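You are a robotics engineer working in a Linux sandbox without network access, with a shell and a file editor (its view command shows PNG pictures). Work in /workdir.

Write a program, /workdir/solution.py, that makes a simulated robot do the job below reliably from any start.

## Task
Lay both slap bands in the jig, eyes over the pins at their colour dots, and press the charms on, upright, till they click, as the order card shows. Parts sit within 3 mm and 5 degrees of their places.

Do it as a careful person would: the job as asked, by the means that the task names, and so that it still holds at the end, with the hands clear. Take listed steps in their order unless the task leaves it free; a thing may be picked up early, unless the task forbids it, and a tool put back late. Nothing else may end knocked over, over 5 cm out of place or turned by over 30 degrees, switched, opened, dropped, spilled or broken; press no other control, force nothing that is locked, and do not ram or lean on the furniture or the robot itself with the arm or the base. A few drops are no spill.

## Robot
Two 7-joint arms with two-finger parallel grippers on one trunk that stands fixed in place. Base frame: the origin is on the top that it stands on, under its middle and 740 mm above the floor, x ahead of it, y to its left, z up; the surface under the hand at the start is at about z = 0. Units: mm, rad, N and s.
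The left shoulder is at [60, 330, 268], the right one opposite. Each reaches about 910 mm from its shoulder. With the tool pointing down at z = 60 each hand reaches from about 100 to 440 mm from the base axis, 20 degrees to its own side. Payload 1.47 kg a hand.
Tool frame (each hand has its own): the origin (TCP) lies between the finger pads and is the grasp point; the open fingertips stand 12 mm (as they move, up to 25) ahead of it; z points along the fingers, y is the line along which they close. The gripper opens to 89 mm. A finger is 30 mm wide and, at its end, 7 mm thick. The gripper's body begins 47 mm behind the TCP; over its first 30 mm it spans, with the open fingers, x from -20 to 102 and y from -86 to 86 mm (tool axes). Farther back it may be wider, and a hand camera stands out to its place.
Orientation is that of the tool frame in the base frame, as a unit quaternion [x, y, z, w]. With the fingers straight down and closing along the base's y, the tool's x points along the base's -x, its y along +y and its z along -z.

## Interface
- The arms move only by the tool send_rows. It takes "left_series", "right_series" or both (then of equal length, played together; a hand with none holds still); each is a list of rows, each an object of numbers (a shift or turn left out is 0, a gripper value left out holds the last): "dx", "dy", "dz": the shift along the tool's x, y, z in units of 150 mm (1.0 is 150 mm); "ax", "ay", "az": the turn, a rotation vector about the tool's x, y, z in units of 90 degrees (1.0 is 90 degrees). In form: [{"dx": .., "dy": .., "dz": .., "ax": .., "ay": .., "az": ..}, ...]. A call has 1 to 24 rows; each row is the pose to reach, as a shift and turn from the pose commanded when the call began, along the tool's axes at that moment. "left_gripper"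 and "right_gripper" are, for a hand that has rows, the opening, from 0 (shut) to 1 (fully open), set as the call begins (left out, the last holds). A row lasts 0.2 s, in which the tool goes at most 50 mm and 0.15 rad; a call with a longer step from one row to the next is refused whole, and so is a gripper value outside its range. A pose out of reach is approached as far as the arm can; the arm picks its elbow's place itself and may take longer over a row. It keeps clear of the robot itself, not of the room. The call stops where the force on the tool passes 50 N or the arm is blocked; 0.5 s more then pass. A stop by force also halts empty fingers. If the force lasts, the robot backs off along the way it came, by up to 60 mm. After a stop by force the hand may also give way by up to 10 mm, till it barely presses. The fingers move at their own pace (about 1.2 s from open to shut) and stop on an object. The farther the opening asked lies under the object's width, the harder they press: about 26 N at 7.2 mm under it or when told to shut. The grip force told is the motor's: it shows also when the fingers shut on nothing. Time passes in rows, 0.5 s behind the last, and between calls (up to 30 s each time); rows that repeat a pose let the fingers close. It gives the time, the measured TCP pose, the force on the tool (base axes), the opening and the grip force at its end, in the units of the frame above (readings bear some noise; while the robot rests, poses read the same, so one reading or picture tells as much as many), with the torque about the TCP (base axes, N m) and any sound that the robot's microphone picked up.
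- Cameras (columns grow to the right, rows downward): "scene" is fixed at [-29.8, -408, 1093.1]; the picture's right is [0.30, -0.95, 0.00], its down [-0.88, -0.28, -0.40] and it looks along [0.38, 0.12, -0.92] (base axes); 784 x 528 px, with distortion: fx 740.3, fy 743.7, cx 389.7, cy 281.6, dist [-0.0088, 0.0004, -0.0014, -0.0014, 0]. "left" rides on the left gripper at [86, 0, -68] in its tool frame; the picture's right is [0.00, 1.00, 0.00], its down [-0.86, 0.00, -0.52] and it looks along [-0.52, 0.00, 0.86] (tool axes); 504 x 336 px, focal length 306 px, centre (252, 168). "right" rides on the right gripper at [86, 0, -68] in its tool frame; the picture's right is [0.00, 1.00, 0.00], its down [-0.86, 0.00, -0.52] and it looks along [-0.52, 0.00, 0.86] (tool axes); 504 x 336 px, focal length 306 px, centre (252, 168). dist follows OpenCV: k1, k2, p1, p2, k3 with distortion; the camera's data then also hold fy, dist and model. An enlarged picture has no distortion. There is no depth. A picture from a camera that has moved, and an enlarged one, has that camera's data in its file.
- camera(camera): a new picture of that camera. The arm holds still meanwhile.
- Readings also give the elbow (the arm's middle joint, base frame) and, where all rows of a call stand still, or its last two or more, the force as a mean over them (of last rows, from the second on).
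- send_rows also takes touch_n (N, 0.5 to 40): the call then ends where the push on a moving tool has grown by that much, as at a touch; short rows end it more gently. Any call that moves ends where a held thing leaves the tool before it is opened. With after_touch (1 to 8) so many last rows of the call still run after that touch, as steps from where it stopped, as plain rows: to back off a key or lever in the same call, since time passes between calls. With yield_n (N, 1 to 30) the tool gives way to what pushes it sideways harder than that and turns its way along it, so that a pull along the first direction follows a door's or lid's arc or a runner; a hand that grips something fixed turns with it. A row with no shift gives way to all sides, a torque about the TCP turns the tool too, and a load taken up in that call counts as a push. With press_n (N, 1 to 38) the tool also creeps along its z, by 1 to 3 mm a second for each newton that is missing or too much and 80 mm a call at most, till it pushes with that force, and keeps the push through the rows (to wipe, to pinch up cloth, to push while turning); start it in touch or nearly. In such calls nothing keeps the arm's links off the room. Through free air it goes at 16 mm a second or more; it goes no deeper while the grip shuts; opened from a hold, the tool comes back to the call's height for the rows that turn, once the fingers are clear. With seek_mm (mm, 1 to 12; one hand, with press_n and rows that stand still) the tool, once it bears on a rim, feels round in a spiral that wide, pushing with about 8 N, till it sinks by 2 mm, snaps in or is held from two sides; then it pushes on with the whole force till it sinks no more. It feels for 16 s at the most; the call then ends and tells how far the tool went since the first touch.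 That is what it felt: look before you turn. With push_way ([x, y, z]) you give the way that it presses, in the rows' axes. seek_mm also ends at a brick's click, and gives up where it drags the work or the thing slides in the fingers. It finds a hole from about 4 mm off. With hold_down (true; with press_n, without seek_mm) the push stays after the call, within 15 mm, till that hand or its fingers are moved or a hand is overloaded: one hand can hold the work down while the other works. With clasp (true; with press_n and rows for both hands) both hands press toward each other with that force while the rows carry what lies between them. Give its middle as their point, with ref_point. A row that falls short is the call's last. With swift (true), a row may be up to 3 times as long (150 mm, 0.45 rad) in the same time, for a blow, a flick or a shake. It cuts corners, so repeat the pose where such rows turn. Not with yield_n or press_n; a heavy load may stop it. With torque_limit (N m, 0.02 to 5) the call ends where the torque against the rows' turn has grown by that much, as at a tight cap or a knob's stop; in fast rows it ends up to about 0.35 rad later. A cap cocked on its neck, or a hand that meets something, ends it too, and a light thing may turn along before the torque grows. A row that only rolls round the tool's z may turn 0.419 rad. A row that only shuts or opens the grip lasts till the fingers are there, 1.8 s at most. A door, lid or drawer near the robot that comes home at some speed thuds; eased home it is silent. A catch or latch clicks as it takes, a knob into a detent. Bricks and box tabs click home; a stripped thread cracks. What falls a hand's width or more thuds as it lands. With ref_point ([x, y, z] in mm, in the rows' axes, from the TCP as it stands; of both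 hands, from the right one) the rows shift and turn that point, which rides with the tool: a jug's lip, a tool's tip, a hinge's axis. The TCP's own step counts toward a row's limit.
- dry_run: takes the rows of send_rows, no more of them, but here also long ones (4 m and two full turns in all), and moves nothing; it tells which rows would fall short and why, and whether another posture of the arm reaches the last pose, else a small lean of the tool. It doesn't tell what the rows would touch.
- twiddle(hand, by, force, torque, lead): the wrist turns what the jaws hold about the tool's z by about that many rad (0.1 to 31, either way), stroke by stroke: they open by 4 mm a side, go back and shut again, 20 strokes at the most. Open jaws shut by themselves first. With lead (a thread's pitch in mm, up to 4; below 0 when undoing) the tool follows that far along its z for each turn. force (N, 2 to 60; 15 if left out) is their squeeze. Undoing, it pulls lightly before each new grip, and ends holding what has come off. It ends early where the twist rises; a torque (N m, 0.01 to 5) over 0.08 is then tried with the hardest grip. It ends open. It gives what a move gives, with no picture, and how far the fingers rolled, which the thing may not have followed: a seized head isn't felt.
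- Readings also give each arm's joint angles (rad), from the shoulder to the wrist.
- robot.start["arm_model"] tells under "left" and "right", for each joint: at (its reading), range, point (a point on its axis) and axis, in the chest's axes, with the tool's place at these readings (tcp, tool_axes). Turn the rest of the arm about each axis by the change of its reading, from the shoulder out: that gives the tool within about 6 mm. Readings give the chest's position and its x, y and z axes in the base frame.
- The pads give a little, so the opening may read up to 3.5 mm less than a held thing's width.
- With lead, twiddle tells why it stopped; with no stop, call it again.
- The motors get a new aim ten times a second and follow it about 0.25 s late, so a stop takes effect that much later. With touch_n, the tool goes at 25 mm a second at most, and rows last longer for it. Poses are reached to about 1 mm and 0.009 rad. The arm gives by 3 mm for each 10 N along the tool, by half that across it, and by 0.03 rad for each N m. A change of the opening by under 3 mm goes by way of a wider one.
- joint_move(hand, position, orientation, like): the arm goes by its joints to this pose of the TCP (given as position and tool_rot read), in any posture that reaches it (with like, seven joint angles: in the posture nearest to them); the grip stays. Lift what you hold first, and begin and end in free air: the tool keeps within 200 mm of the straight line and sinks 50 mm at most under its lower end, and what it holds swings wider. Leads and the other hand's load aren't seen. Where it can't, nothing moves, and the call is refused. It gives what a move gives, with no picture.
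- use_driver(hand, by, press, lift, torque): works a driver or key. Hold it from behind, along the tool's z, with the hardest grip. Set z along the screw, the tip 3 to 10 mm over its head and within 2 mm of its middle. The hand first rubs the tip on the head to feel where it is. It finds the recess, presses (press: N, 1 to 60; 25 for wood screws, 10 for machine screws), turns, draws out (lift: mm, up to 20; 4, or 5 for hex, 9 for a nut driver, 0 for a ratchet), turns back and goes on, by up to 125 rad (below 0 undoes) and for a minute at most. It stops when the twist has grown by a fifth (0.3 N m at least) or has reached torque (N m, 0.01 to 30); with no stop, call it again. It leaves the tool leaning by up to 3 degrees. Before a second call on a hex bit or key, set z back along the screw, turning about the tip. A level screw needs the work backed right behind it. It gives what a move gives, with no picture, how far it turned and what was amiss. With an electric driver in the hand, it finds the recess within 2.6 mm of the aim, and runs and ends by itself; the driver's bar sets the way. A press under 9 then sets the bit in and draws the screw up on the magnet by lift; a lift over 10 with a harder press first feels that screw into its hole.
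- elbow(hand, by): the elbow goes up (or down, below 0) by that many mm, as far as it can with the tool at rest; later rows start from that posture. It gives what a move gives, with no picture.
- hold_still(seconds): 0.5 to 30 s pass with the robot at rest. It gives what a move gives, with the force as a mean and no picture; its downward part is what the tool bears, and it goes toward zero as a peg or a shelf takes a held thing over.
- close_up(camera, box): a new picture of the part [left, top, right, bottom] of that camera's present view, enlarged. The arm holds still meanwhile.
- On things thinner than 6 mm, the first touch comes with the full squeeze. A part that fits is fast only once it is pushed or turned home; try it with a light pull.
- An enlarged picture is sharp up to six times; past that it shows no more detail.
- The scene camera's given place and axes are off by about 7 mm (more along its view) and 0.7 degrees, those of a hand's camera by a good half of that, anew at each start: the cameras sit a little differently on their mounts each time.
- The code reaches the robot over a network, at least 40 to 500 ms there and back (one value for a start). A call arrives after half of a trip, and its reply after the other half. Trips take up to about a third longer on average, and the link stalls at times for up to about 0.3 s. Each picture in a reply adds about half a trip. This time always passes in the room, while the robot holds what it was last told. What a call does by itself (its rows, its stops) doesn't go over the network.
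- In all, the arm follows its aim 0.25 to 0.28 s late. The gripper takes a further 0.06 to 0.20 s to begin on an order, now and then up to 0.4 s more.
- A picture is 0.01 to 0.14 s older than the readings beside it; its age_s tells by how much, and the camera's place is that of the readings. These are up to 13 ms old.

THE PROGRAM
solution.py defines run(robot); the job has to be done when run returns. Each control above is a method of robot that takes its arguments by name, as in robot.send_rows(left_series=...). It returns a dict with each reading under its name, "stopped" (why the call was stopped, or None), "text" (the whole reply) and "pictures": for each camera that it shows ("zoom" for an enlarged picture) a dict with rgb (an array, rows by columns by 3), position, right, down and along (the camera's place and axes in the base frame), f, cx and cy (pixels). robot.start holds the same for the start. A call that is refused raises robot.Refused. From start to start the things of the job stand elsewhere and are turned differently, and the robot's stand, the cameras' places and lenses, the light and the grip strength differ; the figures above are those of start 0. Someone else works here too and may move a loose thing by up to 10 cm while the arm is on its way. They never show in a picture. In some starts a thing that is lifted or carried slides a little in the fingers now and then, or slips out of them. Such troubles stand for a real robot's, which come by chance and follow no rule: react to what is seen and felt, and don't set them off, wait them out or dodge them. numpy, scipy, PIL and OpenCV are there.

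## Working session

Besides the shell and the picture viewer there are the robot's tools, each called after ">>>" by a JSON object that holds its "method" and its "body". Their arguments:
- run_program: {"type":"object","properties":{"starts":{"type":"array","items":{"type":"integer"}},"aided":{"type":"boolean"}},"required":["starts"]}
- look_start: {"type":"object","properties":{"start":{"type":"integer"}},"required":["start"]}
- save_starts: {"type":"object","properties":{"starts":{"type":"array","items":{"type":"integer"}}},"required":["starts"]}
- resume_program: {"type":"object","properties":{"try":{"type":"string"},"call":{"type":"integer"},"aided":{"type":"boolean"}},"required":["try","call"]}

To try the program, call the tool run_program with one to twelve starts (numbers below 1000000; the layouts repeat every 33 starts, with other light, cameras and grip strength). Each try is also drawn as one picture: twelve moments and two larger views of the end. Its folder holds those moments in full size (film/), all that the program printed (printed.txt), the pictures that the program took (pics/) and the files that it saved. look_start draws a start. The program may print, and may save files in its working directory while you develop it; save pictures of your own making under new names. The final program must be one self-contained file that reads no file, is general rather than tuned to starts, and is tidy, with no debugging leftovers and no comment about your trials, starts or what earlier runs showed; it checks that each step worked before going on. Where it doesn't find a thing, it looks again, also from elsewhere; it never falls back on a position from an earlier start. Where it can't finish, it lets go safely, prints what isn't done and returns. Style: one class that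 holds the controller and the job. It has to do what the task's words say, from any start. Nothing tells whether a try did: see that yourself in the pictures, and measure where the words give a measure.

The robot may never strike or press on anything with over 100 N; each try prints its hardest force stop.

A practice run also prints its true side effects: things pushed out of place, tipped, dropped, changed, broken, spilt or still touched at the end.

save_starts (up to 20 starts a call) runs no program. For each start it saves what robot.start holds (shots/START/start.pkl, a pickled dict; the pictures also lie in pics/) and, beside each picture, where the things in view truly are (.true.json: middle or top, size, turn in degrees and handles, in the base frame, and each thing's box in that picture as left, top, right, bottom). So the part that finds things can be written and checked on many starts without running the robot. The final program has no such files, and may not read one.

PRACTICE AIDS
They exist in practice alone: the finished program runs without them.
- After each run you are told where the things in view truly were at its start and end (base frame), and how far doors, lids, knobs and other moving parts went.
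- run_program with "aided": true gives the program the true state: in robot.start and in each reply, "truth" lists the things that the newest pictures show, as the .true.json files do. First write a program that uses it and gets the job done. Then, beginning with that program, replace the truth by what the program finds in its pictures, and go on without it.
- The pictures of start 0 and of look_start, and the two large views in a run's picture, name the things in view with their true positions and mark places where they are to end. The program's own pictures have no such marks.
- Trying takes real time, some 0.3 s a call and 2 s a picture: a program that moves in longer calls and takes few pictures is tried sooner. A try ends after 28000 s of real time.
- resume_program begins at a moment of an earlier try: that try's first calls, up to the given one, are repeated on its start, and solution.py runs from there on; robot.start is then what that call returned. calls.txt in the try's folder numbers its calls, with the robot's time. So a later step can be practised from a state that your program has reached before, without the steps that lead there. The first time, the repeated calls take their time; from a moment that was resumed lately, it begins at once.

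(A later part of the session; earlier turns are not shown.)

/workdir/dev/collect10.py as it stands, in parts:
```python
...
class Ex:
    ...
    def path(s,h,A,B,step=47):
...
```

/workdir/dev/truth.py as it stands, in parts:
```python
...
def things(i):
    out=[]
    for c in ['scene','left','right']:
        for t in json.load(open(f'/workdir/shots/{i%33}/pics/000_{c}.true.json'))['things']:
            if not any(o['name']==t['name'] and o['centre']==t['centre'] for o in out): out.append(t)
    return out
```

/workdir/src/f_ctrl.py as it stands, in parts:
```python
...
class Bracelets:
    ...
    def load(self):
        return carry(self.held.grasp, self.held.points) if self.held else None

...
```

```bash
cd /workdir; cat src/b_vision.py src/c_survey.py
```

```text
# ---------------------------------------------------------------- pictures

def project(view, points):
    """Pixel places and depths of points given in the base frame."""
    seen = carry(inv(view.eye), points)
    depth = np.maximum(seen[..., 2], 1.0)
    return seen[..., :2] / depth[..., None] * view.f + view.centre, depth


def ground(view, pixels, z):
    """Where the rays of these pixels meet the level z."""
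    flat = (np.asarray(pixels, float) - view.centre) / view.f
    rays = np.concatenate([flat, np.ones_like(flat[..., :1])], -1) @ view.eye[:3, :3].T
    return view.eye[:3, 3] + rays * (z - view.eye[2, 3]) / np.minimum(rays[..., 2:], -1e-3)


def sample(image, pixels):
    pixels = np.asarray(pixels, np.float32)
    rows = pixels if pixels.ndim == 3 else pixels.reshape(1, -1, 2)
    values = cv2.remap(image, rows, None, cv2.INTER_LINEAR)
    return values.reshape(pixels.shape[:-1] + image.shape[2:])


def visible(view, pixels):
    return sample(view.clear, pixels) > 0.99


def hide(view, points, margin=2.0):
    """Leaves the convex body with these corners out of all later measurements in this view."""
    pixels, depth = project(view, points)
    rim = np.vstack([pixels + np.outer(margin * view.f / depth, way) for way in product((-1, 1), repeat=2)])
    cv2.fillConvexPoly(view.clear, cv2.convexHull(np.clip(rim, -3e4, 3e4).astype(np.int32)), 0.0)


SHADED = np.float32([1, 1, 1, 2.5])


def tint(rgb):
    """Colour coordinates in which shade counts for little (and for more, once multiplied by SHADED)."""
    rgb = np.asarray(rgb, np.float32) + 10
    total = rgb.sum(-1, keepdims=True)
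    return np.concatenate([rgb / total, 0.07 * np.log(total)], -1)


def make_view(picture, correction):
    axes = Rotation.from_matrix(np.c_[picture['right'], picture['down'], picture['along']])
    told = frame(picture['position'], axes.as_rotvec())
    rgb = np.asarray(picture['rgb'], np.float32)
    return Thing(rgb=rgb, tint=tint(cv2.GaussianBlur(rgb, (0, 0), 0.6)), told=told, eye=told @ correction,
                 f=picture['f'], centre=np.array([picture['cx'], picture['cy']]) - 0.5,
                 clear=np.ones(rgb.shape[:2], np.float32))


def trace(view, pose, part):
    """Points along a part's outline as this view sees it, and its directions there (object frame)."""
    eye = carry(inv(pose), view.eye[:3, 3])
    points = part.points
    if part.convex:
        shadow = (points[:, :2] - eye[:2]) / np.maximum(eye[2] - points[:, 2:], 1.0) * 100
        points = points[cv2.convexHull(shadow.astype(np.float32), returnPoints=False)[:, 0]]
    steps = np.roll(points, -1, 0) - points
    lengths = norm(steps, axis=1) + 1e-9
    run = np.r_[0, np.cumsum(lengths)]
    count = int(np.clip(run[-1] * view.f / norm(eye - points.mean(0)) / 2.5, 12, 240))
    at = (np.arange(count) + 0.5) * run[-1] / count
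    index = np.searchsorted(run, at) - 1
    ways = steps[index] / lengths[index, None]
    return points[index] + ways * (at - run[index])[:, None], ways * part.sign


def find_edges(view, pose, model, reach):
    """Looks across the model's outlines, up to reach mm, for the place where its colour ends."""
    pixels, _ = project(view, carry(pose, model.body))
    pixels = pixels[visible(view, pixels)]
    if len(pixels) < 3:
        return None
    colour = np.median(sample(view.tint, pixels), 0)
    traces = [trace(view, pose, part) for part in model.parts]
    points, ways = (np.vstack(column) for column in zip(*traces))
    parts = np.repeat(np.arange(len(traces)), [len(t[0]) for t in traces])
    pixels, depth = project(view, carry(pose, points))
    along = project(view, carry(pose, points + 0.1 * ways))[0] - pixels
    normals = np.c_[-along[:, 1], along[:, 0]] / (norm(along, axis=1, keepdims=True) + 1e-9)
    scale = view.f / depth
    span = np.maximum(reach * scale, 2.5)
    offsets = np.linspace(-1.4, 1.4, 29)
    lines = pixels[:, None] + normals[:, None] * (span[:, None] * offsets)[..., None]
    keep = visible(view, lines[:, 7:22]).all(1)
    if keep.sum() < 8:
        return None
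    colours = sample(view.tint, lines[keep])
    rise = ndimage.gaussian_filter1d(np.minimum(norm(colours - colour, axis=2), 0.3), 1.3, axis=1, order=1)
    change = norm(ndimage.gaussian_filter1d(colours * SHADED, 1.3, axis=1, order=1), axis=2)
    rise = np.where(np.array([part.crease for part in model.parts])[parts[keep], None], change, rise)
    rise *= ndimage.minimum_filter1d(visible(view, lines[keep]), 5, axis=1)
    best = 4 + np.argmax((rise * (1 - 0.3 * offsets ** 2))[:, 4:-4], 1)
    before, peak, after = (rise[np.arange(len(best)), best + k] for k in (-1, 0, 1))
    between = np.clip(0.5 * (before - after) / np.minimum(before - 2 * peak + after, -1e-9), -1, 1)
    found = pixels[keep] + normals[keep] * ((offsets[best] + 0.1 * between) * span[keep])[:, None]
    return Thing(view=view, points=points[keep], normals=normals[keep], found=found, parts=parts[keep],
                 scale=scale[keep], span=span[keep], sharp=peak > 0.004)


def fit(views, model, guess, spread, reaches=(6, 4, 2.5, 1.5, 1, 0.7), calibrate=False):
    """Fits a part's pose to its outlines in the views.

    spread tells how far the pose may lie from the guess (three shifts and three turns in the part's
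    axes, the turns in degrees). With calibrate, the camera's seat on its mount is fitted too.
    The result holds the share of each outline that agrees with the pictures.
    """
    prior = np.r_[spread[:3], rad(spread[3:]), 0.5, [3.0] * 3 * calibrate, [0.01] * 3 * calibrate]
    weights = np.array([part.weight for part in model.parts])
    state = np.zeros(len(prior))

    def unpack(x):
        seat = frame(x[7:10], x[10:]) if calibrate else np.eye(4)
        return guess @ frame(x[:3], x[3:6]), seat

    def misses(x):
        pose, seat = unpack(x)
        result = []
        for e, eye in edges:
            seen = carry(inv(eye @ seat) @ pose, e.points)
            pixels = seen[:, :2] / seen[:, 2:] * e.view.f + e.view.centre
            result.append(((pixels - e.found) * e.normals).sum(1) + x[6])
        return np.concatenate(result)

    for reach in reaches:
        pose, seat = unpack(state)
        edges = [(find_edges(Thing(**{**vars(v), 'eye': v.eye @ seat}), pose, model, reach), v.eye) for v in views]
        edges = [(e, eye) for e, eye in edges if e]
        if not edges:
            return Thing(pose=guess, seat=np.eye(4), agree=np.zeros(len(weights)), seen=np.zeros(len(weights)), score=0.0)
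        parts, scale, span, sharp = (np.concatenate([getattr(e, name) for e, _ in edges])
                                     for name in ('parts', 'scale', 'span', 'sharp'))
        trust = sharp * weights[parts] / (0.8 ** 2 + (0.15 * scale) ** 2)
        miss = misses(state)
        slopes = np.stack([misses(state + 1e-3 * step) - miss for step in np.diag(prior)], 1) * 1e3
        change = np.zeros(len(prior))
        for width in (0.8, 0.4, 0.25, 0.2):
            weight = trust / (1 + ((miss + slopes @ change) / (width * span)) ** 2)
            change = -np.linalg.solve(slopes.T * weight @ slopes + np.eye(len(prior)),
                                      slopes.T * weight @ miss + state / prior)
        state = state + change * prior
    good = sharp & (np.abs(misses(state)) < 0.7 + 0.3 * scale)
    seen = np.bincount(parts, minlength=len(weights))
    agree = np.bincount(parts, good, len(weights)) / np.maximum(seen, 1)
    pose, seat = unpack(state)
    return Thing(pose=pose, seat=seat, agree=agree, seen=seen, score=float(np.average(agree, weights=np.minimum(seen, 12))))


# ---------------------------------------------------------------- finding things on the table

MAP_STEP = 2.0
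MAP = np.stack(np.meshgrid(np.arange(-40, 800, MAP_STEP), np.arange(-900, 900, MAP_STEP), indexing='ij'), -1)


def on_map(image, places):
    """Reads a map of the table at these places."""
    cells = (np.asarray(places, float)[..., :2] - MAP[0, 0]) / MAP_STEP
    return sample(image.astype(np.float32), cells[..., ::-1])


def mosaic(views, images, z):
    """Lays one-channel images of the views onto the level z; each spot comes from its most central view."""
    points = np.dstack([MAP, np.full(MAP.shape[:2], z)])
    result, best = np.zeros((2,) + MAP.shape[:2], np.float32)
    for view, image in zip(views, images):
        pixels, _ = project(view, points)
        inside = sample(ndimage.distance_transform_edt(np.pad(view.clear, 1))[1:-1, 1:-1].astype(np.float32), pixels)
        better = inside > np.maximum(best, 1)
        result[better], best[better] = sample(image.astype(np.float32), pixels)[better], inside[better]
    return result


def has_hue(view, colour):
    way, chroma = colour[:3] - 1 / 3, view.tint[..., :3] - 1 / 3
    along = chroma @ way / (way @ way)
    across = norm(chroma - along[..., None] * way, axis=2)
    return (along > 0.55) & (across < 0.4 * along * norm(way)) & (view.clear > 0.5)


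def bare_table(view, colour):
    """Where the view shows the table, whose colour is about this one."""
    chroma = cv2.GaussianBlur(view.tint, (0, 0), 1.0)[..., :3]
    alike = (norm(chroma - colour[:3], axis=2) < 0.05) & (view.clear > 0.5)
    return norm(chroma - np.median(chroma[alike], 0), axis=2) < 0.04 if alike.mean() > 0.02 else alike


def colour_at(views, points):
    looks = [(view, project(view, points)[0]) for view in views]
    colours = np.vstack([sample(view.tint, pixels)[visible(view, pixels)] for view, pixels in looks])
    return np.median(colours, 0) if len(colours) else None


def spots(view, width, z):
    """Places and strengths of things about this wide that differ from all round them, clearest first."""
    size = width * view.f / (view.eye[2, 3] - z)
    colours = np.dstack([view.tint[..., 1:] * SHADED[1:], view.tint[..., 0], view.clear])
    weakest, ways = np.ones_like(view.clear), np.zeros_like(view.clear)
    for way in ring(0, 0, 0, size * 1.1, np.arange(0, 360, 15))[:, :2]:
        beside = cv2.warpAffine(colours, np.c_[np.eye(2), way], tuple(PICTURE))
        known = (beside[..., 4] * view.clear > 0.99).astype(np.float32)
        differs = np.minimum(norm((beside - colours)[..., :4], axis=2), 0.2) * known
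        share, total = (cv2.GaussianBlur(image, (0, 0), size / 4) for image in (known, differs))
        weakest = np.where(share > 0.8, np.minimum(weakest, total / (share + 1e-6)), weakest)
        ways += share > 0.8
    strength = weakest * (ways > 13)
    rows, columns = np.nonzero((strength > 0.03) & (strength == ndimage.maximum_filter(strength, int(size * 1.3) | 1)))
    order = np.argsort(-strength[rows, columns])
    return ground(view, np.c_[columns, rows][order], z), strength[rows, columns][order]


def locate_jig(views):
    """The jig's rough pose, from the pattern of its two dots and four guides."""
    found = np.vstack([spots(view, 11.0, JIG_TOP)[0] for view in views])[:, :2]
    marks = np.vstack([DOTS, GUIDES])[:, :2]
    gaps = norm(found[:, None] - found, axis=2)
    guesses = []
    for a, b in product(marks[:2], marks[2:]):
        for i, j in zip(*np.nonzero(np.abs(gaps - norm(b - a)) < 9)):
            yaw = np.arctan2(*(found[j] - found[i])[::-1]) - np.arctan2(*(b - a)[::-1])
            turn = np.array([[np.cos(yaw), np.sin(yaw)], [-np.sin(yaw), np.cos(yaw)]])
            centre = (found[i] + found[j] - (a + b) @ turn) / 2
            misses = norm((marks @ turn + centre)[:, None] - found, axis=2).min(1)
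            between = (np.abs((found - centre) @ turn.T) < (125, 12)).all(1).sum()
            guesses.append((np.minimum(misses, 12).sum() + 4 * between, *centre, yaw))
    poses = []
    for _, x, y, yaw in sorted(guesses):
        if len(poses) < 8 and all(norm(p[:2, 3] - (x, y)) > 8 or abs(wrap(heading(p) - yaw)) > 0.1 for p in poses):
            poses.append(level((x, y, JIG_TOP), yaw))
    fits = [fit([view], JIG, pose, (9, 9, 5, .3, .3, 3), (10, 7, 4, 3)) for pose in poses for view in views]
    return max(fits, key=lambda result: result.agree[1:] @ (result.seen[1:] > 5) + result.agree[0], default=None)


def band_guesses(views, colour):
    """Rough poses of the long, narrow things of this colour, the longest first."""
    top = REST_TOP + BAND_THICK
    mask = ndimage.binary_fill_holes(mosaic(views, [has_hue(view, colour) for view in views], top) > 0.5)
    labels, _ = ndimage.label(mask)
    guesses = []
    for label in 1 + np.nonzero(np.bincount(labels.ravel())[1:] * MAP_STEP ** 2 > 1500)[0]:
        places = MAP[labels == label]
        way = np.linalg.eigh(np.cov(places.T))[1][:, 1]
        along = (places - places.mean(0)) @ way
        width = np.sqrt(12) * np.std(places @ (way[1], -way[0]))
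        if 90 < np.ptp(along) < 270 and 15 < width < 40:
            middle = places.mean(0) + way * (along.max() + along.min()) / 2
            guesses.append((np.ptp(along), level((*middle, top), np.arctan2(way[1], way[0]))))
    return [pose for _, pose in sorted(guesses, key=lambda guess: -guess[0])]


def locate_band(view, colour):
    """The band of this colour in a view that shows all of it, with its eye end told from the other."""
    fits = []
    for guess, z, turn in product(band_guesses([view], colour)[:2], (BAND_THICK, JIG_TOP), (0, np.pi)):
        place = ground(view, project(view, guess[:3, 3])[0], z)
        fits.append(fit([view], BAND, level(place, heading(guess) + turn), (6, 6, 8, 2, 2, 3), (6, 4, 2.5, 1.5, 1)))
    return max(fits, key=lambda result: result.score, default=None)
```

```bash
cd /workdir; cat src/d_card.py src/e_charm.py; cat dev/tail.py; cat dev/lib.py; ls dev runs
```

```text
# ---------------------------------------------------------------- the order card

CARD_PITCH, CARD_ROW, CARD_DISC = 48.7, 48.1, 20.6
CARD_FACE = lattice((-199, 221), (-133, 167), [0])
DISC = Thing(body=np.vstack([ring(0, 0, 0, 25, np.arange(45, 140, 15) + half) for half in (0, 180)]),
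             parts=[outline(ring(0, 0, 0, CARD_DISC, np.arange(0, 360, 5)), hole=True)])
SIGN_SCALE = 0.86 * CHARM_WIDTH / 2 / CARD_DISC
FACE_STEP = 0.125
FACE = np.dstack(np.meshgrid(*[np.arange(-72, 73) * FACE_STEP] * 2) + (np.zeros((145, 145)),))
FACE_RADIUS = norm(FACE, axis=2)


def card_guess(views, colours):
    """The place where most of the lanes' colours is seen."""
    printed = mosaic(views, [sum(has_hue(view, colour) for colour in colours) for view in views], 90.0)
    densest = MAP.reshape(-1, 2)[np.argmax(cv2.GaussianBlur(printed, (0, 0), 70 / MAP_STEP))]
    return np.average(MAP, (0, 1), printed * (norm((MAP - densest) * (2, 1), axis=2) < 300) + 1e-9)


def strip_marks(view, colour):
    """Pixels of the eye and of the seven discs on the card's strip of this colour, or None."""
    _, labels, stats, _ = cv2.connectedComponentsWithStats(has_hue(view, colour).astype(np.uint8))
    for label in 1 + np.argsort(-stats[1:, cv2.CC_STAT_AREA])[:3]:
        strip = (labels == label).astype(np.uint8)
        hull = cv2.fillConvexPoly(np.zeros_like(strip), cv2.convexHull(cv2.findNonZero(strip)), 1)
        room = cv2.GaussianBlur(ndimage.distance_transform_edt((hull > strip) & (view.clear > 0.5)), (0, 0), 1.0)
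        holes = []
        for _ in range(8):
            row, column = np.unravel_index(np.argmax(room), room.shape)
            holes.append((column, row, room[row, column]))
            cv2.circle(room, (int(column), int(row)), int(1.45 * room[row, column]) + 1, 0.0, -1)
        holes = np.array(holes)
        holes = holes[np.argsort(norm(holes[:, :2] - holes[-1, :2], axis=1))]
        steps = np.maximum(norm(np.diff(holes[:, :2], axis=0), axis=1), 1)
        discs = holes[1:, 2] / steps
        if steps.min() > 8 and 0.25 < discs.min() and discs.max() < 0.6 and 0.04 < holes[0, 2] / steps[0] < 0.22:
            return holes[:, :2]
    return None


def planar_poses(view, points, pixels):
    """The poses of a flat pattern that bring its points onto these pixels, with their misses, best first."""
    flat = (np.asarray(pixels, float) - view.centre) / view.f
    _, turns, shifts, misses = cv2.solvePnPGeneric(points, flat, np.eye(3), None, flags=cv2.SOLVEPNP_IPPE)
    return [(view.eye @ frame(shift.ravel(), turn.ravel()), float(miss[0]) * view.f)
            for turn, shift, miss in zip(turns, shifts, misses) if np.isfinite(turn).all()]


def locate_card(view, colours):
    """The card's pose and, for each lane's colour, the places of its seven discs on the card."""
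    strips = [strip_marks(view, colour) for colour in colours]
    if any(strip is None for strip in strips):
        return None
    along, across = strips[0][-1] - strips[0][0], strips[0][3] - strips[1][3]
    upper = np.sign(along[1] * across[0] - along[0] * across[1])
    rows = [lattice((np.arange(8) - 3.5) * CARD_PITCH, [side * upper * CARD_ROW], [0]) for side in (1, -1)]
    for pose, miss in planar_poses(view, np.vstack(rows), np.vstack(strips))[:1]:
        if miss < 1.2:
            return pose, [row[1:] for row in rows]
    return None


def read_design(view, guess):
    """The sign on the card's disc at about this pose, as it looks on a charm."""
    disc = fit([view], DISC, guess, (3, 3, 8, 1.5, 1.5, .001), (3, 2, 1, 1))
    if disc.score < 0.6 or disc.seen[0] < 0.8 * len(trace(view, disc.pose, DISC.parts[0])[0]):
        return None
    face = cv2.GaussianBlur(sample(view.rgb, project(view, carry(disc.pose, FACE / SIGN_SCALE))[0]), (0, 0), 0.8)
    edge = CARD_DISC * SIGN_SCALE
    paint = np.median(face[(FACE_RADIUS > 0.8 * edge) & (FACE_RADIUS < 0.88 * edge)], 0)
    differs = norm(face - paint, axis=2) * (FACE_RADIUS < 0.88 * edge)
    mask = differs > 0.5 * np.percentile(differs[FACE_RADIUS < 0.88 * edge], 92)
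    ink = np.median(face[ndimage.binary_erosion(mask, iterations=2)], 0)
    fine = cv2.resize(differs.astype(np.float32), None, fx=4, fy=4, interpolation=cv2.INTER_CUBIC) > 0.5 * norm(ink - paint)
    parts = []
    for contour in cv2.findContours(fine.astype(np.uint8), cv2.RETR_LIST, cv2.CHAIN_APPROX_NONE)[0]:
        if len(contour) > 60:
            smooth = ndimage.gaussian_filter1d(contour[:, 0].astype(float), 4, axis=0, mode='wrap')[::4]
            points = ((smooth + 0.5) / 4 - 0.5) * FACE_STEP + FACE[0, 0, :2]
            parts.append(outline(np.c_[points, np.zeros(len(points))], convex=False))
    free = (ndimage.distance_transform_edt(~mask) * FACE_STEP > 0.8) & (FACE_RADIUS < 7.5)
    design = Thing(mask=mask.astype(np.float32), contrast=ink - paint, parts=parts, body=FACE[free][::37])
    design.rosette, design.middle, design.stretch = rosette(design.mask)
    folds = {n: overlap(design.mask, turned(design.mask, 360 / n)) for n in range(2, 9)}
    design.round = min(folds.values()) > 0.75
    design.folds = 2 if design.round else max(folds, key=folds.get) if max(folds.values()) > 0.82 else 1
    return design


def turned(image, degrees):
    return ndimage.rotate(image, degrees, reshape=False, order=1)


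def overlap(a, b):
    return np.minimum(a, b).sum() / np.maximum(a, b).sum()


def same_colours(a, b):
    """Whether two contrasts of sign against ground agree in sense and hue."""
    hue_a, hue_b = a - a.mean(), b - b.mean()
    return a.mean() * b.mean() > 0 and hue_a @ hue_b > 0.8 * norm(hue_a) * norm(hue_b) and norm(hue_a) > 0.06 * norm(a)


# ---------------------------------------------------------------- charms

LEANING = rad(11)
ROSETTE_RADII = np.arange(0.1, 3.0, 0.14)
ROSETTE_TURNS = np.arange(0, 360, 3)


def rosette(mask):
    """A shape in polar form with its slant and size taken out, and the middle and stretch that do so."""
    pixels = np.argwhere(mask > 0.5)[:, ::-1]
    middle = pixels.mean(0)
    values, axes = np.linalg.eigh(np.cov(pixels.T) + np.eye(2) / 12)
    stretch = axes * np.sqrt(values) @ axes.T
    polar = ROSETTE_RADII[:, None, None] * ring(0, 0, 0, 1, ROSETTE_TURNS)[:, :2]
    return sample(mask, middle + polar @ stretch), middle, stretch


def likeness(view, pose, design):
    """How well the picture shows this design on a charm at this pose, from 0 to 1."""
    inside = FACE_RADIUS < 8.0
    pixels, depth = project(view, carry(pose, FACE))
    inside &= visible(view, pixels)
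    if inside.sum() < 8000:
        return 0.0
    soft = cv2.GaussianBlur(design.mask, (0, 0), 1.0 + 0.8 * depth.mean() / view.f / FACE_STEP)
    shading = np.c_[np.ones(inside.sum()), FACE[inside][:, :2]]
    both = np.c_[soft[inside], sample(view.rgb, pixels)[inside]]
    both -= shading @ np.linalg.lstsq(shading, both, rcond=None)[0]
    sign, seen = both[:, 0], both[:, 1:]
    contrast = sign @ seen / (sign @ sign)
    if not same_colours(contrast, design.contrast):
        return 0.0
    return float(np.corrcoef(sign, seen @ contrast)[0, 1])


def sign_guesses(view, designs, size):
    """Rough poses of all shapes in the view that look like one of the designs; size is pixels per mm."""
    lab = cv2.cvtColor(cv2.GaussianBlur(view.rgb, (0, 0), max(0.6, 0.13 * size)) / 255, cv2.COLOR_RGB2Lab)
    channels = (lab[..., 0] * 2.55, lab[..., 1] * 2 + 110, lab[..., 2] * 2 + 100)
    finder = cv2.MSER_create(3, int(12 * size ** 2), int(140 * size ** 2), 0.5, 0.02)
    regions = [region for channel in channels
               for region in finder.detectRegions(np.clip(channel, 0, 255).astype(np.uint8))[0]]
    spectra = np.conj(np.fft.rfft([d.rosette * ROSETTE_RADII[:, None] for d in designs]))
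    areas = np.array([d.rosette.sum(1) @ ROSETTE_RADII for d in designs])
    corners = lattice((-5, 5), (-5, 5), [0])
    guesses = []
    for region in regions:
        low = region.min(0) - 1
        if np.ptp(region, axis=0).max() > 22 * size:
            continue
        mask = np.zeros(np.ptp(region, axis=0)[::-1] + 3, np.float32)
        mask[tuple((region - low).T[::-1])] = 1
        polar, middle, stretch = rosette(mask[::-1].copy())
        common = np.fft.irfft((spectra * np.fft.rfft(polar)).sum(1))
        shares = common / (areas[:, None] + polar.sum(1) @ ROSETTE_RADII - common)
        for index in np.nonzero(shares.max(1) > max(0.62, shares.max() - 0.08))[0]:
            design = designs[index]
            spokes = ((corners - FACE[0, 0])[:, :2] / FACE_STEP - design.middle) @ inv(design.stretch)
            near = np.nonzero(shares[index] > shares[index].max() - 0.05)[0]
            turns = Rotation.from_euler('z', ROSETTE_TURNS[near, None], degrees=True).as_matrix()[:, :2, :2]
            pixels = (middle + spokes @ turns.transpose(0, 2, 1) @ stretch) * (1, -1) + low + (0, len(mask) - 1)
            flat = ground(view, pixels, CHARM_THICK)[..., :2]
            sides = np.linalg.svd(np.stack([flat[:, 2] - flat[:, 0], flat[:, 1] - flat[:, 0]], 1), compute_uv=False)
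            skew = 1 - sides[:, 1] / sides[:, 0]
            choice = np.argmin(skew) if skew.min() < 0.06 else np.argmax(shares[index, near])
            guesses.append(Thing(share=shares[index].max(), design=design, pixels=pixels[choice]))
    guesses.sort(key=lambda guess: -guess.share)
    kept = []
    for guess in guesses:
        twins = [k for k in kept if k.design is guess.design and norm((k.pixels - guess.pixels).mean(0)) < 5 * size]
        if len(twins) < 2 and all(norm(k.pixels - guess.pixels, axis=1).max() > 0.8 * size for k in twins):
            kept.append(guess)
    return [(k.design, pose) for k in kept for pose, _ in planar_poses(view, corners, k.pixels) if tilt(pose) < rad(75)]


def fit_charm(view, design, guess, spread):
    pose = fit([view], design, guess, spread, (1.0, 0.7, 0.5, 0.4)).pose
    return Thing(design=design, pose=pose, score=likeness(view, pose, design))


def recognise(view, designs, distance):
    """The charms of these designs in the view, which lie at about this distance, the surest first."""
    found = []
    for design, guess in sign_guesses(view, designs, view.f / distance):
        if abs(guess[2, 3] - 15) < 0.3 * distance and likeness(view, guess, design) > 0.6:
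            found.append(fit_charm(view, design, guess, (30, 30, 30, 15, 15, 15)))
    charms = []
    for charm in sorted(found, key=lambda c: 0.02 * tilt(c.pose) - c.score):
        charm.pixel = project(view, charm.pose[:3, 3])[0]
        if charm.score > 0.85 and all(norm(charm.pixel - c.pixel) > 9 * view.f / distance for c in charms):
            charms.append(charm)
    return charms


def size_up(view, charm):
    """Finds the rim round a recognised sign. The rim tells the charm's distance and its middle."""
    sign, eye = charm.pose, view.eye[:3, 3]
    if tilt(sign) < LEANING:
        turns = rad(np.arange(0, 180, 30)) if charm.design.round else [0]
        fits = [fit_charm(view, charm.design, level(sign[:3, 3], heading(sign) + turn), (9, 9, 9, .2, .2, 60))
                for turn in turns]
        sign = max(fits, key=lambda c: c.score).pose
    rims = [trace(view, sign, part) for part in RIM.parts]
    points, ways = (np.vstack([rim[k][::3] for rim in rims]) for k in (0, 1))
    weights = np.concatenate([np.full(len(rim[0][::3]), part.weight) for rim, part in zip(rims, RIM.parts)])
    ratios = np.arange(0.8, 1.25, 0.008)
    shifts = lattice(*[np.arange(-1.2, 1.3, 0.2)] * 2, [0]) @ sign[:3, :3].T
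    middles = (eye + ratios[:, None, None] * (sign[:3, 3] - eye) + shifts).reshape(-1, 3)
    colours = cv2.GaussianBlur(view.tint * SHADED, (0, 0), 1.0)
    outward = 0.15 * np.cross(ways, (0, 0, 1))
    inner, outer = (project(view, middles[:, None] + (points + side * outward) @ sign[:3, :3].T)[0] for side in (-1, 1))
    steps = np.minimum(norm(sample(colours, outer) - sample(colours, inner), axis=2), 0.08)
    pose = sign.copy()
    pose[:3, 3] = middles[np.argmax(steps * visible(view, outer) * visible(view, inner) @ weights)]
    rim = fit([view], RIM, pose, (1, 1, 2, .001, .001, .001), (0.4, 0.35))
    pose[:3, 3] = rim.pose[:3, 3]
    ratio = (pose[:3, 3] - eye) @ sign[:3, 2] / ((sign[:3, 3] - eye) @ sign[:3, 2])
    printed = np.diag([ratio, ratio, ratio, 1.0])
    printed[:3, 3] = carry(inv(pose), eye + ratio * (sign[:3, 3] - eye))
    parts = [outline(carry(printed, part.points), convex=False) for part in charm.design.parts]
    return Thing(design=charm.design, pose=pose, printed=printed, score=charm.score, rim=rim.agree[0],
                 model=Thing(body=carry(printed, charm.design.body), parts=parts + RIM.parts))


# ---- development recorder ----
import pickle as _pk, sys as _sys, time as _time, traceback as _tb
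_log=None
def _six(T): return ' '.join(f'{v:.1f}' for v in [*T[:3,3]])+f' y{np.degrees(heading(T)):.2f} t{np.degrees(min(tilt(T),np.pi-tilt(T))):.1f}'
class _Rec:
    def __init__(s,robot):
        s.r=robot;s.start=robot.start;s.Refused=robot.Refused;s.f=open('rec.pkl','wb');s.n=0;s.t0=_time.time();_pk.dump(('start',{},dict(robot.start)),s.f)
    def __getattr__(s,name):
        def call(**k):
            s.n+=1;st=[f.name for f in _tb.extract_stack()[:-1] if f.name not in('play','move','look','run','step','<genexpr>','<listcomp>')][-2:]
            try: r=getattr(s.r,name)(**k)
            except s.Refused as x:
                print(f'#{s.n} {name} REFUSED {x}');_pk.dump((name,k,str(x)),s.f);raise
            _pk.dump((name,k,{a:b for a,b in dict(r).items()}),s.f);s.f.flush()
            ex=[l[:260] for l in r['text'].split('\n') if l and not l.startswith(('time','left_','right_','chest','head')) and 'allow a turn' not in l]
            if name=='send_rows':
                o={a:b for a,b in k.items() if 'series' not in a}
                print(f"#{s.n} t{r['time']} {'/'.join(st)} "+' '.join(f"{h[0].upper()}{len(k[h+'_series'])} {r[h+'_position']} F{r[h+'_wrist_force']} w{r[h+'_width']}" for h in SIDE if h+'_series' in k),{a.split('_')[-1] if 'grip' in a else a:round(b,2) for a,b in o.items()} or '',ex or '')
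            elif name=='dry_run':
                if 'short' in r['text']: print(f'#{s.n} dry',ex)
            else: print(f"#{s.n} pic {'/'.join(st)} {k.get('camera')} {k.get('box')}")
            return r
        return call
_fit,_size=fit,size_up
def fit(views,model,*a,**k):
    r=_fit(views,model,*a,**k);who=_sys._getframe(1).f_code.co_name
    if who not in('fit_charm','size_up','read_design','<listcomp>','<genexpr>','locate_band','locate_jig'):
        print(f"   fit {who} {'JIG' if model is JIG else 'BAND' if model is BAND else 'charm'} {_six(r.pose)} d{np.round(carry(inv(a[0]),r.pose[:3,3]),1)} s{r.score:.2f} {np.round(r.agree,1).tolist()}"+(f' seat {_six(r.seat)}' if k.get('calibrate') else ''))
    return r
def size_up(view,charm):
    r=_size(view,charm);print(f"   charm {[d is charm.design for d in _job.designs].index(True)} {_six(r.pose)} s{r.score:.3f} rim{r.rim:.2f} k{r.printed[0,0]:.3f} {np.round(r.printed[:2,3],2)}");return r
def run(robot):
    global _job
    out=_sys.stdout;_sys.stdout=open('log.txt','w',buffering=1);t0=_time.time()
    try:
        _job=Bracelets(_Rec(robot));_job.run()
    except Exception:
        print(_tb.format_exc())
    print('real',round(_time.time()-t0),'sim',_job.now['time'])
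    _sys.stdout=out
    L=open('log.txt').read().split('\n');print('\n'.join(l[:150] for l in L[:-3] if l.startswith(('Setback','While')))[-500:]);print('\n'.join(L[-3:]))
import sys,pickle,os,glob
sys.path.insert(0,'/workdir/dev')
src=''.join(open(f).read() for f in sorted(glob.glob('/workdir/src/[a-h]_*.py')))
exec(compile(src,'src','exec'),globals())
from mont import mont
np.set_printoptions(precision=2,suppress=True,linewidth=170)
def load(r): return pickle.load(open(f'/workdir/runs/{r}/shots.pkl','rb'))
def toolpose(read,h): return frame(read[h+'_position'],Rotation.from_quat(read[h+'_tool_rot']).as_rotvec())
def vw(s,corr=np.eye(4),fingers=True):
    v=make_view(s['pic'],corr)
    if fingers:
        T=toolpose(s['read'],s['cam'])
        for side in (1,-1): hide(v,carry(T,finger_corners(s['read'][s['cam']+'_width'],side)),3)
    return v
def draw(v,pose=None,model=None,im=None,k=1,col=(0,255,0)):
    if im is None:
        im=(v.rgb[...,::-1]*(0.6+0.4*v.clear[...,None])).astype(np.uint8).copy()
        im=cv2.resize(im,None,fx=k,fy=k,interpolation=cv2.INTER_CUBIC)
    if model is not None:
        for p in model.parts:
            u,_=project(v,carry(pose,trace(v,pose,p)[0]))
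            for x,y in (u+.5)*k:
                if 0<=x<im.shape[1] and 0<=y<im.shape[0]: im[int(y),int(x)]=col
    return im
def six(T): return np.r_[T[:3,3],np.degrees(Rotation.from_matrix(T[:3,:3]).as_rotvec())]
def rec(run,want=None):
    """list of (name,kwargs,reply); pictures dropped unless the index is wanted"""
    out=[]
    with open(f'/workdir/runs/{run}/rec.pkl','rb') as f:
        while True:
            try: e=pickle.load(f)
            except Exception: break
            if isinstance(e[2],dict) and want!='all' and len(out) and (want is None or len(out) not in want): e[2].pop('pictures',None)
            out.append(e)
    return out
def state(R,n):
    while not(isinstance(R[n][2],dict) and 'left_position' in R[n][2]): n-=1
    return R[n][2]
def bgr(R,n,cam='zoom'): return np.asarray(R[n][2]['pictures'][cam]['rgb'])[...,::-1].copy()
dev:
base.py
build.sh
collect10.py
designs.pkl
geo.py
geo9.pkl
lib.py
m0.py
mock0.py
mont.py
rect.py
seats.pkl
showshots.py
t_cal.py
t_card0.py
t_card1.py
t_dbg.py
t_fin.py
t_fin2.py
t_sur.py
tail.py
truth.py
x_phys.py
x_twist.py

runs:
002_start1
004_start9
005_start9
006_start9
007_start9
008_start1
008_start5
008_start9
009_start0
009_start13
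009_start16
009_start19
009_start28
009_start34
009_start4
009_start6
010_start0
010_start13
010_start16
010_start19
010_start28
010_start34
010_start4
010_start6
011_start9
012_start9
013_start11
013_start2
013_start21
013_start3
013_start7
```

```bash
cd /workdir; cat dev/truth.py; cat plot_layouts.py | head -40; python3 -c "
import pickle,pprint
s=pickle.load(open('shots/9/start.pkl','rb'))
print(s.keys())
import numpy as np
np.set_printoptions(precision=3,suppress=True)
for h in ('left','right'):
    print(h)
    for k,v in s['arm_model'][h].items(): print(k,np.array(v).tolist())
"; cat dev/x_phys.py | head -120
```

```text
import json,numpy as np
def things(i):
    out=[]
    for c in ['scene','left','right']:
        for t in json.load(open(f'/workdir/shots/{i%33}/pics/000_{c}.true.json'))['things']:
            if not any(o['name']==t['name'] and o['centre']==t['centre'] for o in out): out.append(t)
    return out
import json,pickle,numpy as np,cv2
ims=[]
for i in range(33):
    best=[]
    for c in ['scene','left','right']:
        t=json.load(open(f'shots/{i}/pics/000_{c}.true.json'))['things']
        if len(t)>len(best): best=t
    S=0.22
    im=np.full((170,390,3),255,np.uint8)
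    P=lambda x,y:(int(195-y*S),int(155-x*S))
    for y in (330,-330): cv2.circle(im,P(60,y),int(63*S),(0,0,0),1)
    cv2.circle(im,P(0,0),6,(0,0,0),1)
    for t in best:
        x,y,_=t['centre']
        if 'charm' in t['name']:
            cv2.circle(im,P(x,y),2,(0,0,255) if t['tilt'] else (200,0,0),-1)
        else:
            a=np.radians(t['yaw']);u=np.array([np.cos(a),np.sin(a)]);v=np.array([-u[1],u[0]]);s=t['size']
            pts=[P(*(np.array([x,y])+u*s[0]/2*p+v*s[1]/2*q)) for p,q in [(1,1),(1,-1),(-1,-1),(-1,1)]]
            cv2.polylines(im,[np.array(pts)],True,(0,120,0),1)
            cv2.circle(im,P(*(np.array([x,y])-u*s[0]*.45)),2,(0,120,0),-1)
    cv2.putText(im,str(i),(3,14),0,.5,(0,0,0));cv2.rectangle(im,(0,0),(389,169),(128,128,128))
    ims.append(im)
ims+= [ims[0]*0]*3
cv2.imwrite('v/lay.png',np.vstack([np.hstack(ims[k:k+4]) for k in range(0,36,4)]))
dict_keys(['stopped', 'text', 'time', 'left_position', 'left_tool_rot', 'left_wrist_force', 'left_moment', 'left_width', 'left_gripper_force', 'left_joint angles', 'left_elbow', 'right_position', 'right_tool_rot', 'right_wrist_force', 'right_moment', 'right_width', 'right_gripper_force', 'right_joint angles', 'right_elbow', 'chest position', 'chest axes', 'pictures', 'arm_model'])
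left
at [0.4407, 0.16022, 0.27663, 1.5036, -0.04363, 1.48405, -2.42391]
range [[-3.05433, 3.05433], [-2.02458, 2.05949], [-3.05433, 3.05433], [-0.05236, 3.15905], [-3.05433, 3.05433], [-1.65806, 3.10669], [-3.05433, 3.05433]]
point [[60.0, 330.0, 0.0], [60.0, 330.0, 0.0], [102.3, 310.1, 289.3], [141.2, 275.8, 281.2], [405.5, 49.6, 328.7], [405.5, 49.6, 328.7], [462.8, -0.4, 231.7]]
axis [[0.0, 0.0, -1.0], [0.4265, 0.9045, 0.0], [-0.1442, 0.068, -0.9872], [0.6542, 0.7551, -0.0436], [-0.7504, 0.6552, 0.0867], [0.6577, 0.7533, -0.0001], [0.0001, 0.0, 1.0]]
slides [False, False, False, False, False, False, False]
tcp [462.8, -0.4, 81.9]
tool_axes [[-1.0, 0.0001, 0.0001], [0.0001, 1.0, 0.0], [-0.0001, 0.0, -1.0]]
right
at [-1.0547, -0.53826, 0.52796, 2.19475, 0.26407, 1.42803, 2.51258]
range [[-3.05433, 3.05433], [-2.02458, 2.05949], [-3.05433, 3.05433], [-0.05236, 3.15905], [-3.05433, 3.05433], [-1.65806, 3.10669], [-3.05433, 3.05433]]
point [[60.0, -330.0, 0.0], [60.0, -330.0, 0.0], [-14.1, -199.4, 251.6], [28.1, -220.2, 274.9], [322.8, -409.5, 300.2], [322.8, -409.5, 300.2], [384.2, -454.2, 203.2]]
axis [[0.0, 0.0, 1.0], [0.8698, 0.4934, 0.0], [-0.2529, 0.4458, 0.8586], [0.5379, 0.8025, -0.2582], [0.8004, -0.5823, -0.1424], [0.5883, 0.8086, 0.0001], [0.0, 0.0001, -1.0]]
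slides [False, False, False, False, False, False, False]
tcp [384.2, -454.2, 53.4]
tool_axes [[-1.0, 0.0, 0.0], [0.0, 1.0, 0.0001], [0.0, 0.0001, -1.0]]

# ---- experiment ----
class Done(Exception): pass
_B=Bracelets
class Bracelets(_B):
    count=0
    def rep(self,tag):
        h=self.hand;r=self.now
        print('X',tag,r[h+'_position'],round(np.degrees(heading(self.pose())),1),'F',r[h+'_wrist_force'],'M',r[h+'_moment'],r[h+'_width'],(r['stopped'] or '')[:50])
    def seat_band(self,lane):
        rng=np.random.default_rng(int(abs(self.now['time'])*10))
        mv=self.move;st=self.settle;a=rng.uniform(0,6.3);off=frame((1.6*np.cos(a),1.6*np.sin(a),0))
        self.settle=lambda g,p,t:st(off@g,p,t)
        def m(g,step=45.,**o):
            return mv(off@g if o.get('touch_n')==3.0 else g,step,**o)
        self.move=m
        try: ok=_B.seat_band(self,lane)
        finally: del self.move,self.settle
        self.rep(f'band down ok={ok} off={off[:2,3].round(1)}')
        if self.pose()[2,3]>47.3:
            self.play({self.hand:[self.aim[self.hand]]*2},press_n=4.0,seek_mm=3.0);self.rep('band seek')
            print('X',self.now['text'].split('\n')[-2:])
        return self.pose()[2,3]<47.5
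    def seen(self,charm,stud,turn,tag):
        view=self.look(stud[:3,3],3.5);fold=2*np.pi/charm.design.folds
        f=max((_fit([view],charm.model,level(stud[:3,3],heading(stud)+turn+rad(d)),(2,2,2,1,1,8),(2.0,1.2,.7,.5,.4)) for d in range(-30,31,10)),key=lambda r:r.score)
        e=wrap(heading(f.pose)-heading(stud),fold)
        print('X seen',tag,carry(inv(stud),f.pose[:3,3]).round(1),round(np.degrees(e),1),round(f.score,2));return e
    def press_charm(self,charm,plan):
        slot=plan.slot;k=Bracelets.count;Bracelets.count+=1
        yaw,dx,dy=[(4,0,0),(8,0,0),(0,1.8,0),(20,0,0),(0,0,1.8),(-12,0,0),(0,-3,1),(0,0,0)][k]
        self.travel(raised(plan.release,48));self.check_grip()
        guess=self.pose()@self.held.grasp;view=self.look(guess[:3,3],4.0)
        found=fit([view],charm.model,guess,(2,1,1.5,1.5,2,2),(2.0,1.2,.7,.5,.4))
        self.held.grasp=inv(self.tool_of(view))@found.pose
        stud=self.slot_pose(slot)
        view=self.look(carry(stud,(0,0,-10))+30*self.pose()[:3,0],1.6);hide(view,carry(found.pose,RIM.parts[0].points))
        for other in self.slots:
            if other.done: hide(view,carry(self.slot_pose(other),RIM.parts[0].points),1.0)
        band=fit([view],BAND,self.lane_pose(slot.lane),(2,2,1,.2,.2,.7),(4,2.5,1.5,1,.7))
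        stud=band.pose@frame((slot.x,0,CHARM_THICK));fold=2*np.pi/charm.design.folds
        turn=np.round(wrap(heading(found.pose)-heading(stud))/fold)*fold
        true=level(stud[:3,3],heading(stud)+turn)@inv(self.held.grasp)
        seated=level(carry(stud,(dx,dy,0)),heading(stud)+turn+rad(yaw))@inv(self.held.grasp)
        print('X ---- charm',k,'design',[d is charm.design for d in self.designs].index(True),'x',slot.x,'yaw',yaw,dx,dy,'grasp',self.held.grasp[:3,3].round(1),'seat z',round(seated[2,3],1))
        self.move(raised(seated,8),15);self.settle(raised(seated,8),[self.held.grasp[:3,3]],0.4);self.snapped=False
        self.move(raised(seated,-5),3,touch_n=14.0);self.rep(f'pressed snap={self.snapped}')
        if not self.snapped:
            self.play({self.hand:[self.aim[self.hand]]*3},press_n=20.0,seek_mm=3.0);self.rep(f'seek snap={self.snapped}')
            print('X',self.now['text'].split('\n')[-2:])
        v=self.look(stud[:3,3],4.0);f=_fit([v],charm.model,self.pose()@self.held.grasp,(2,1,1.5,1.5,2,6),(2.0,1.2,.7,.5,.4))
        print('X in fingers yaw',round(np.degrees(wrap(heading(f.pose)-heading(stud),fold)),1),round(f.score,2))
        held=self.held;self.let_go();self.move(raised(true,48))
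        e=self.seen(charm,stud,turn,'after press');slot.done=True
        if abs(e)>rad(2.5) or k==2:
            t=-e if k!=2 else rad(10)
            about=lambda a:frame(stud[:3,3])@level((0,0,0),a)@frame(-stud[:3,3])@raised(true,1)
            self.move(raised(about(0),14),30);self.move(about(0),7,touch_n=5.);self.grip(12);self.rep('regrip')
            for a in np.linspace(0,t,4)[1:]:
                self.move(about(a),torque_limit=0.35);self.rep(f'twist {np.degrees(a):.1f}')
                if self.now['stopped']:break
            self.grip(32);self.move(raised(self.pose(),25),15);self.move(raised(true,48));self.seen(charm,stud,turn,'after twist')
        if k==7:
            self.move(raised(true,14),30);self.move(true,7,touch_n=5.);self.grip(12)
            for z in (2,4,7,12):
                self.move(raised(true,z),3,touch_n=25.);self.rep(f'pull {z}');self.look()
            self.move(true,3,touch_n=6.);self.grip(32);self.move(raised(true,48));self.seen(charm,stud,turn,'after pull')
            raise Done()
```

View /workdir/start0/pics/000_scene.png

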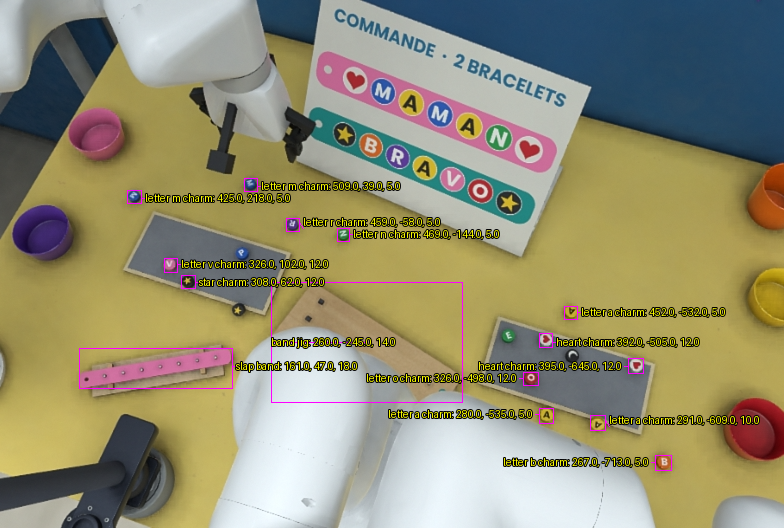

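```bash
cd /workdir; python3 plot_layouts.py; python3 - <<'E'
import sys;sys.path.insert(0,'dev')
from truth import things
import numpy as np
for i in range(33):
    T=things(i)
    j=[t for t in T if 'jig' in t['name']];b=[t for t in T if 'slap' in t['name']]
    print(i,[(t['centre'][:2],t['yaw']) for t in j],[(t['centre'],t['yaw']) for t in b], sum('charm' in t['name'] for t in T), sum('charm' in t['name'] and bool(t['tilt']) for t in T))
E
```

```text
0 [([260.0, -245.0], 75.0)] [([161.0, 47.0, 18.0], -62.0), ([219.0, -533.0, 18.0], -95.0)] 13 1
1 [([279.0, -133.0], -173.0)] [([215.0, 153.0, 18.0], -69.0), ([182.0, -408.0, 18.0], -83.0)] 13 0
2 [([283.0, -198.0], -13.0)] [([183.0, 34.0, 18.0], -56.0), ([164.0, -562.0, 18.0], -100.0)] 13 0
3 [([321.0, 292.0], -173.0)] [([169.0, 520.0, 18.0], -79.0), ([172.0, -1.0, 18.0], -125.0)] 13 0
4 [([303.0, -150.0], -90.0)] [([112.0, 40.0, 18.0], -74.0), ([161.0, -449.0, 18.0], -93.0)] 12 3
5 [([303.0, -150.0], -90.0)] [([119.0, 20.0, 18.0], -93.0)] 14 0
6 [([340.0, 250.0], 180.0)] [([184.0, 514.0, 18.0], -73.0)] 14 2
7 [([283.0, -216.0], -162.0)] [([205.0, 64.0, 18.0], -105.0), ([138.0, -541.0, 18.0], -70.0)] 13 1
8 [([303.0, 226.0], -179.0)] [([172.0, 459.0, 18.0], -83.0), ([141.0, -15.0, 18.0], -72.0)] 13 1
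9 [([303.0, -150.0], -90.0)] [([214.0, 166.0, 18.0], -87.0), ([225.0, -472.0, 18.0], -93.0)] 13 1
10 [([324.0, -178.0], 164.0)] [([164.0, 80.0, 18.0], -119.0), ([194.0, -435.0, 18.0], -106.0)] 13 0
11 [([303.0, -250.0], -90.0)] [([146.0, -23.0, 18.0], -110.0), ([134.0, -531.0, 18.0], -110.0)] 13 0
12 [([303.0, -250.0], -90.0)] [([180.0, 30.0, 18.0], -108.0), ([141.0, -526.0, 18.0], -116.0)] 13 2
13 [([289.0, 278.0], 173.0)] [([153.0, 518.0, 18.0], -81.0), ([110.0, 2.0, 18.0], -74.0)] 13 3
14 [([274.0, -243.0], -171.0)] [([147.0, -16.0, 18.0], -84.0), ([119.0, -529.0, 18.0], -62.0)] 13 0
15 [([302.0, 220.0], -163.0)] [([213.0, 502.0, 18.0], -95.0), ([168.0, -48.0, 18.0], -113.0)] 13 1
16 [([283.0, 221.0], 7.0)] [([222.0, 488.0, 18.0], -93.0), ([195.0, -53.0, 18.0], -90.0)] 13 3
17 [([329.0, 234.0], 1.0)] [([115.0, 508.0, 18.0], -75.0)] 14 1
18 [([328.0, -240.0], 11.0)] [([143.0, 51.0, 18.0], -98.0), ([106.0, -501.0, 18.0], -58.0)] 13 0
19 [([307.0, -114.0], -178.0)] [([236.0, 296.0, 18.0], -85.0), ([200.0, -369.0, 18.0], -101.0)] 13 0
20 [([278.0, -119.0], 168.0)] [([133.0, 149.0, 18.0], -91.0), ([175.0, -436.0, 18.0], -85.0)] 13 0
21 [([331.0, -163.0], 39.0)] [([144.0, 153.0, 18.0], -91.0), ([231.0, -452.0, 18.0], -89.0)] 13 0
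22 [([276.0, -181.0], -8.0)] [([168.0, 70.0, 18.0], -79.0), ([119.0, -514.0, 18.0], -104.0)] 13 0
23 [([303.0, -250.0], -90.0)] [([102.0, 20.0, 18.0], -79.0), ([152.0, -519.0, 18.0], -122.0)] 13 0
24 [([323.0, -167.0], -19.0)] [([192.0, 132.0, 18.0], -52.0), ([198.0, -452.0, 18.0], -113.0)] 13 1
25 [([253.0, -141.0], 166.0)] [([191.0, 163.0, 18.0], -109.0), ([163.0, -457.0, 18.0], -100.0)] 13 2
26 [([315.0, 259.0], 17.0)] [([156.0, 526.0, 18.0], -79.0), ([138.0, -19.0, 18.0], -81.0)] 13 2
27 [([292.0, -180.0], 19.0)] [([222.0, 177.0, 18.0], -90.0), ([195.0, -449.0, 18.0], -115.0)] 13 0
28 [([330.0, -233.0], 145.0)] [([121.0, -74.0, 18.0], -85.0), ([171.0, -566.0, 18.0], -59.0)] 13 4
29 [([266.0, -176.0], 0.0)] [([135.0, 57.0, 18.0], -105.0), ([147.0, -536.0, 18.0], -89.0)] 13 0
30 [([260.0, -143.0], 144.0)] [([208.0, 186.0, 18.0], -81.0), ([182.0, -467.0, 18.0], -117.0)] 13 1
31 [([309.0, 239.0], 21.0)] [([134.0, 525.0, 18.0], -101.0)] 14 2
32 [([263.0, -172.0], -173.0)] [([173.0, 112.0, 18.0], -57.0), ([180.0, -479.0, 18.0], -64.0)] 13 1
```

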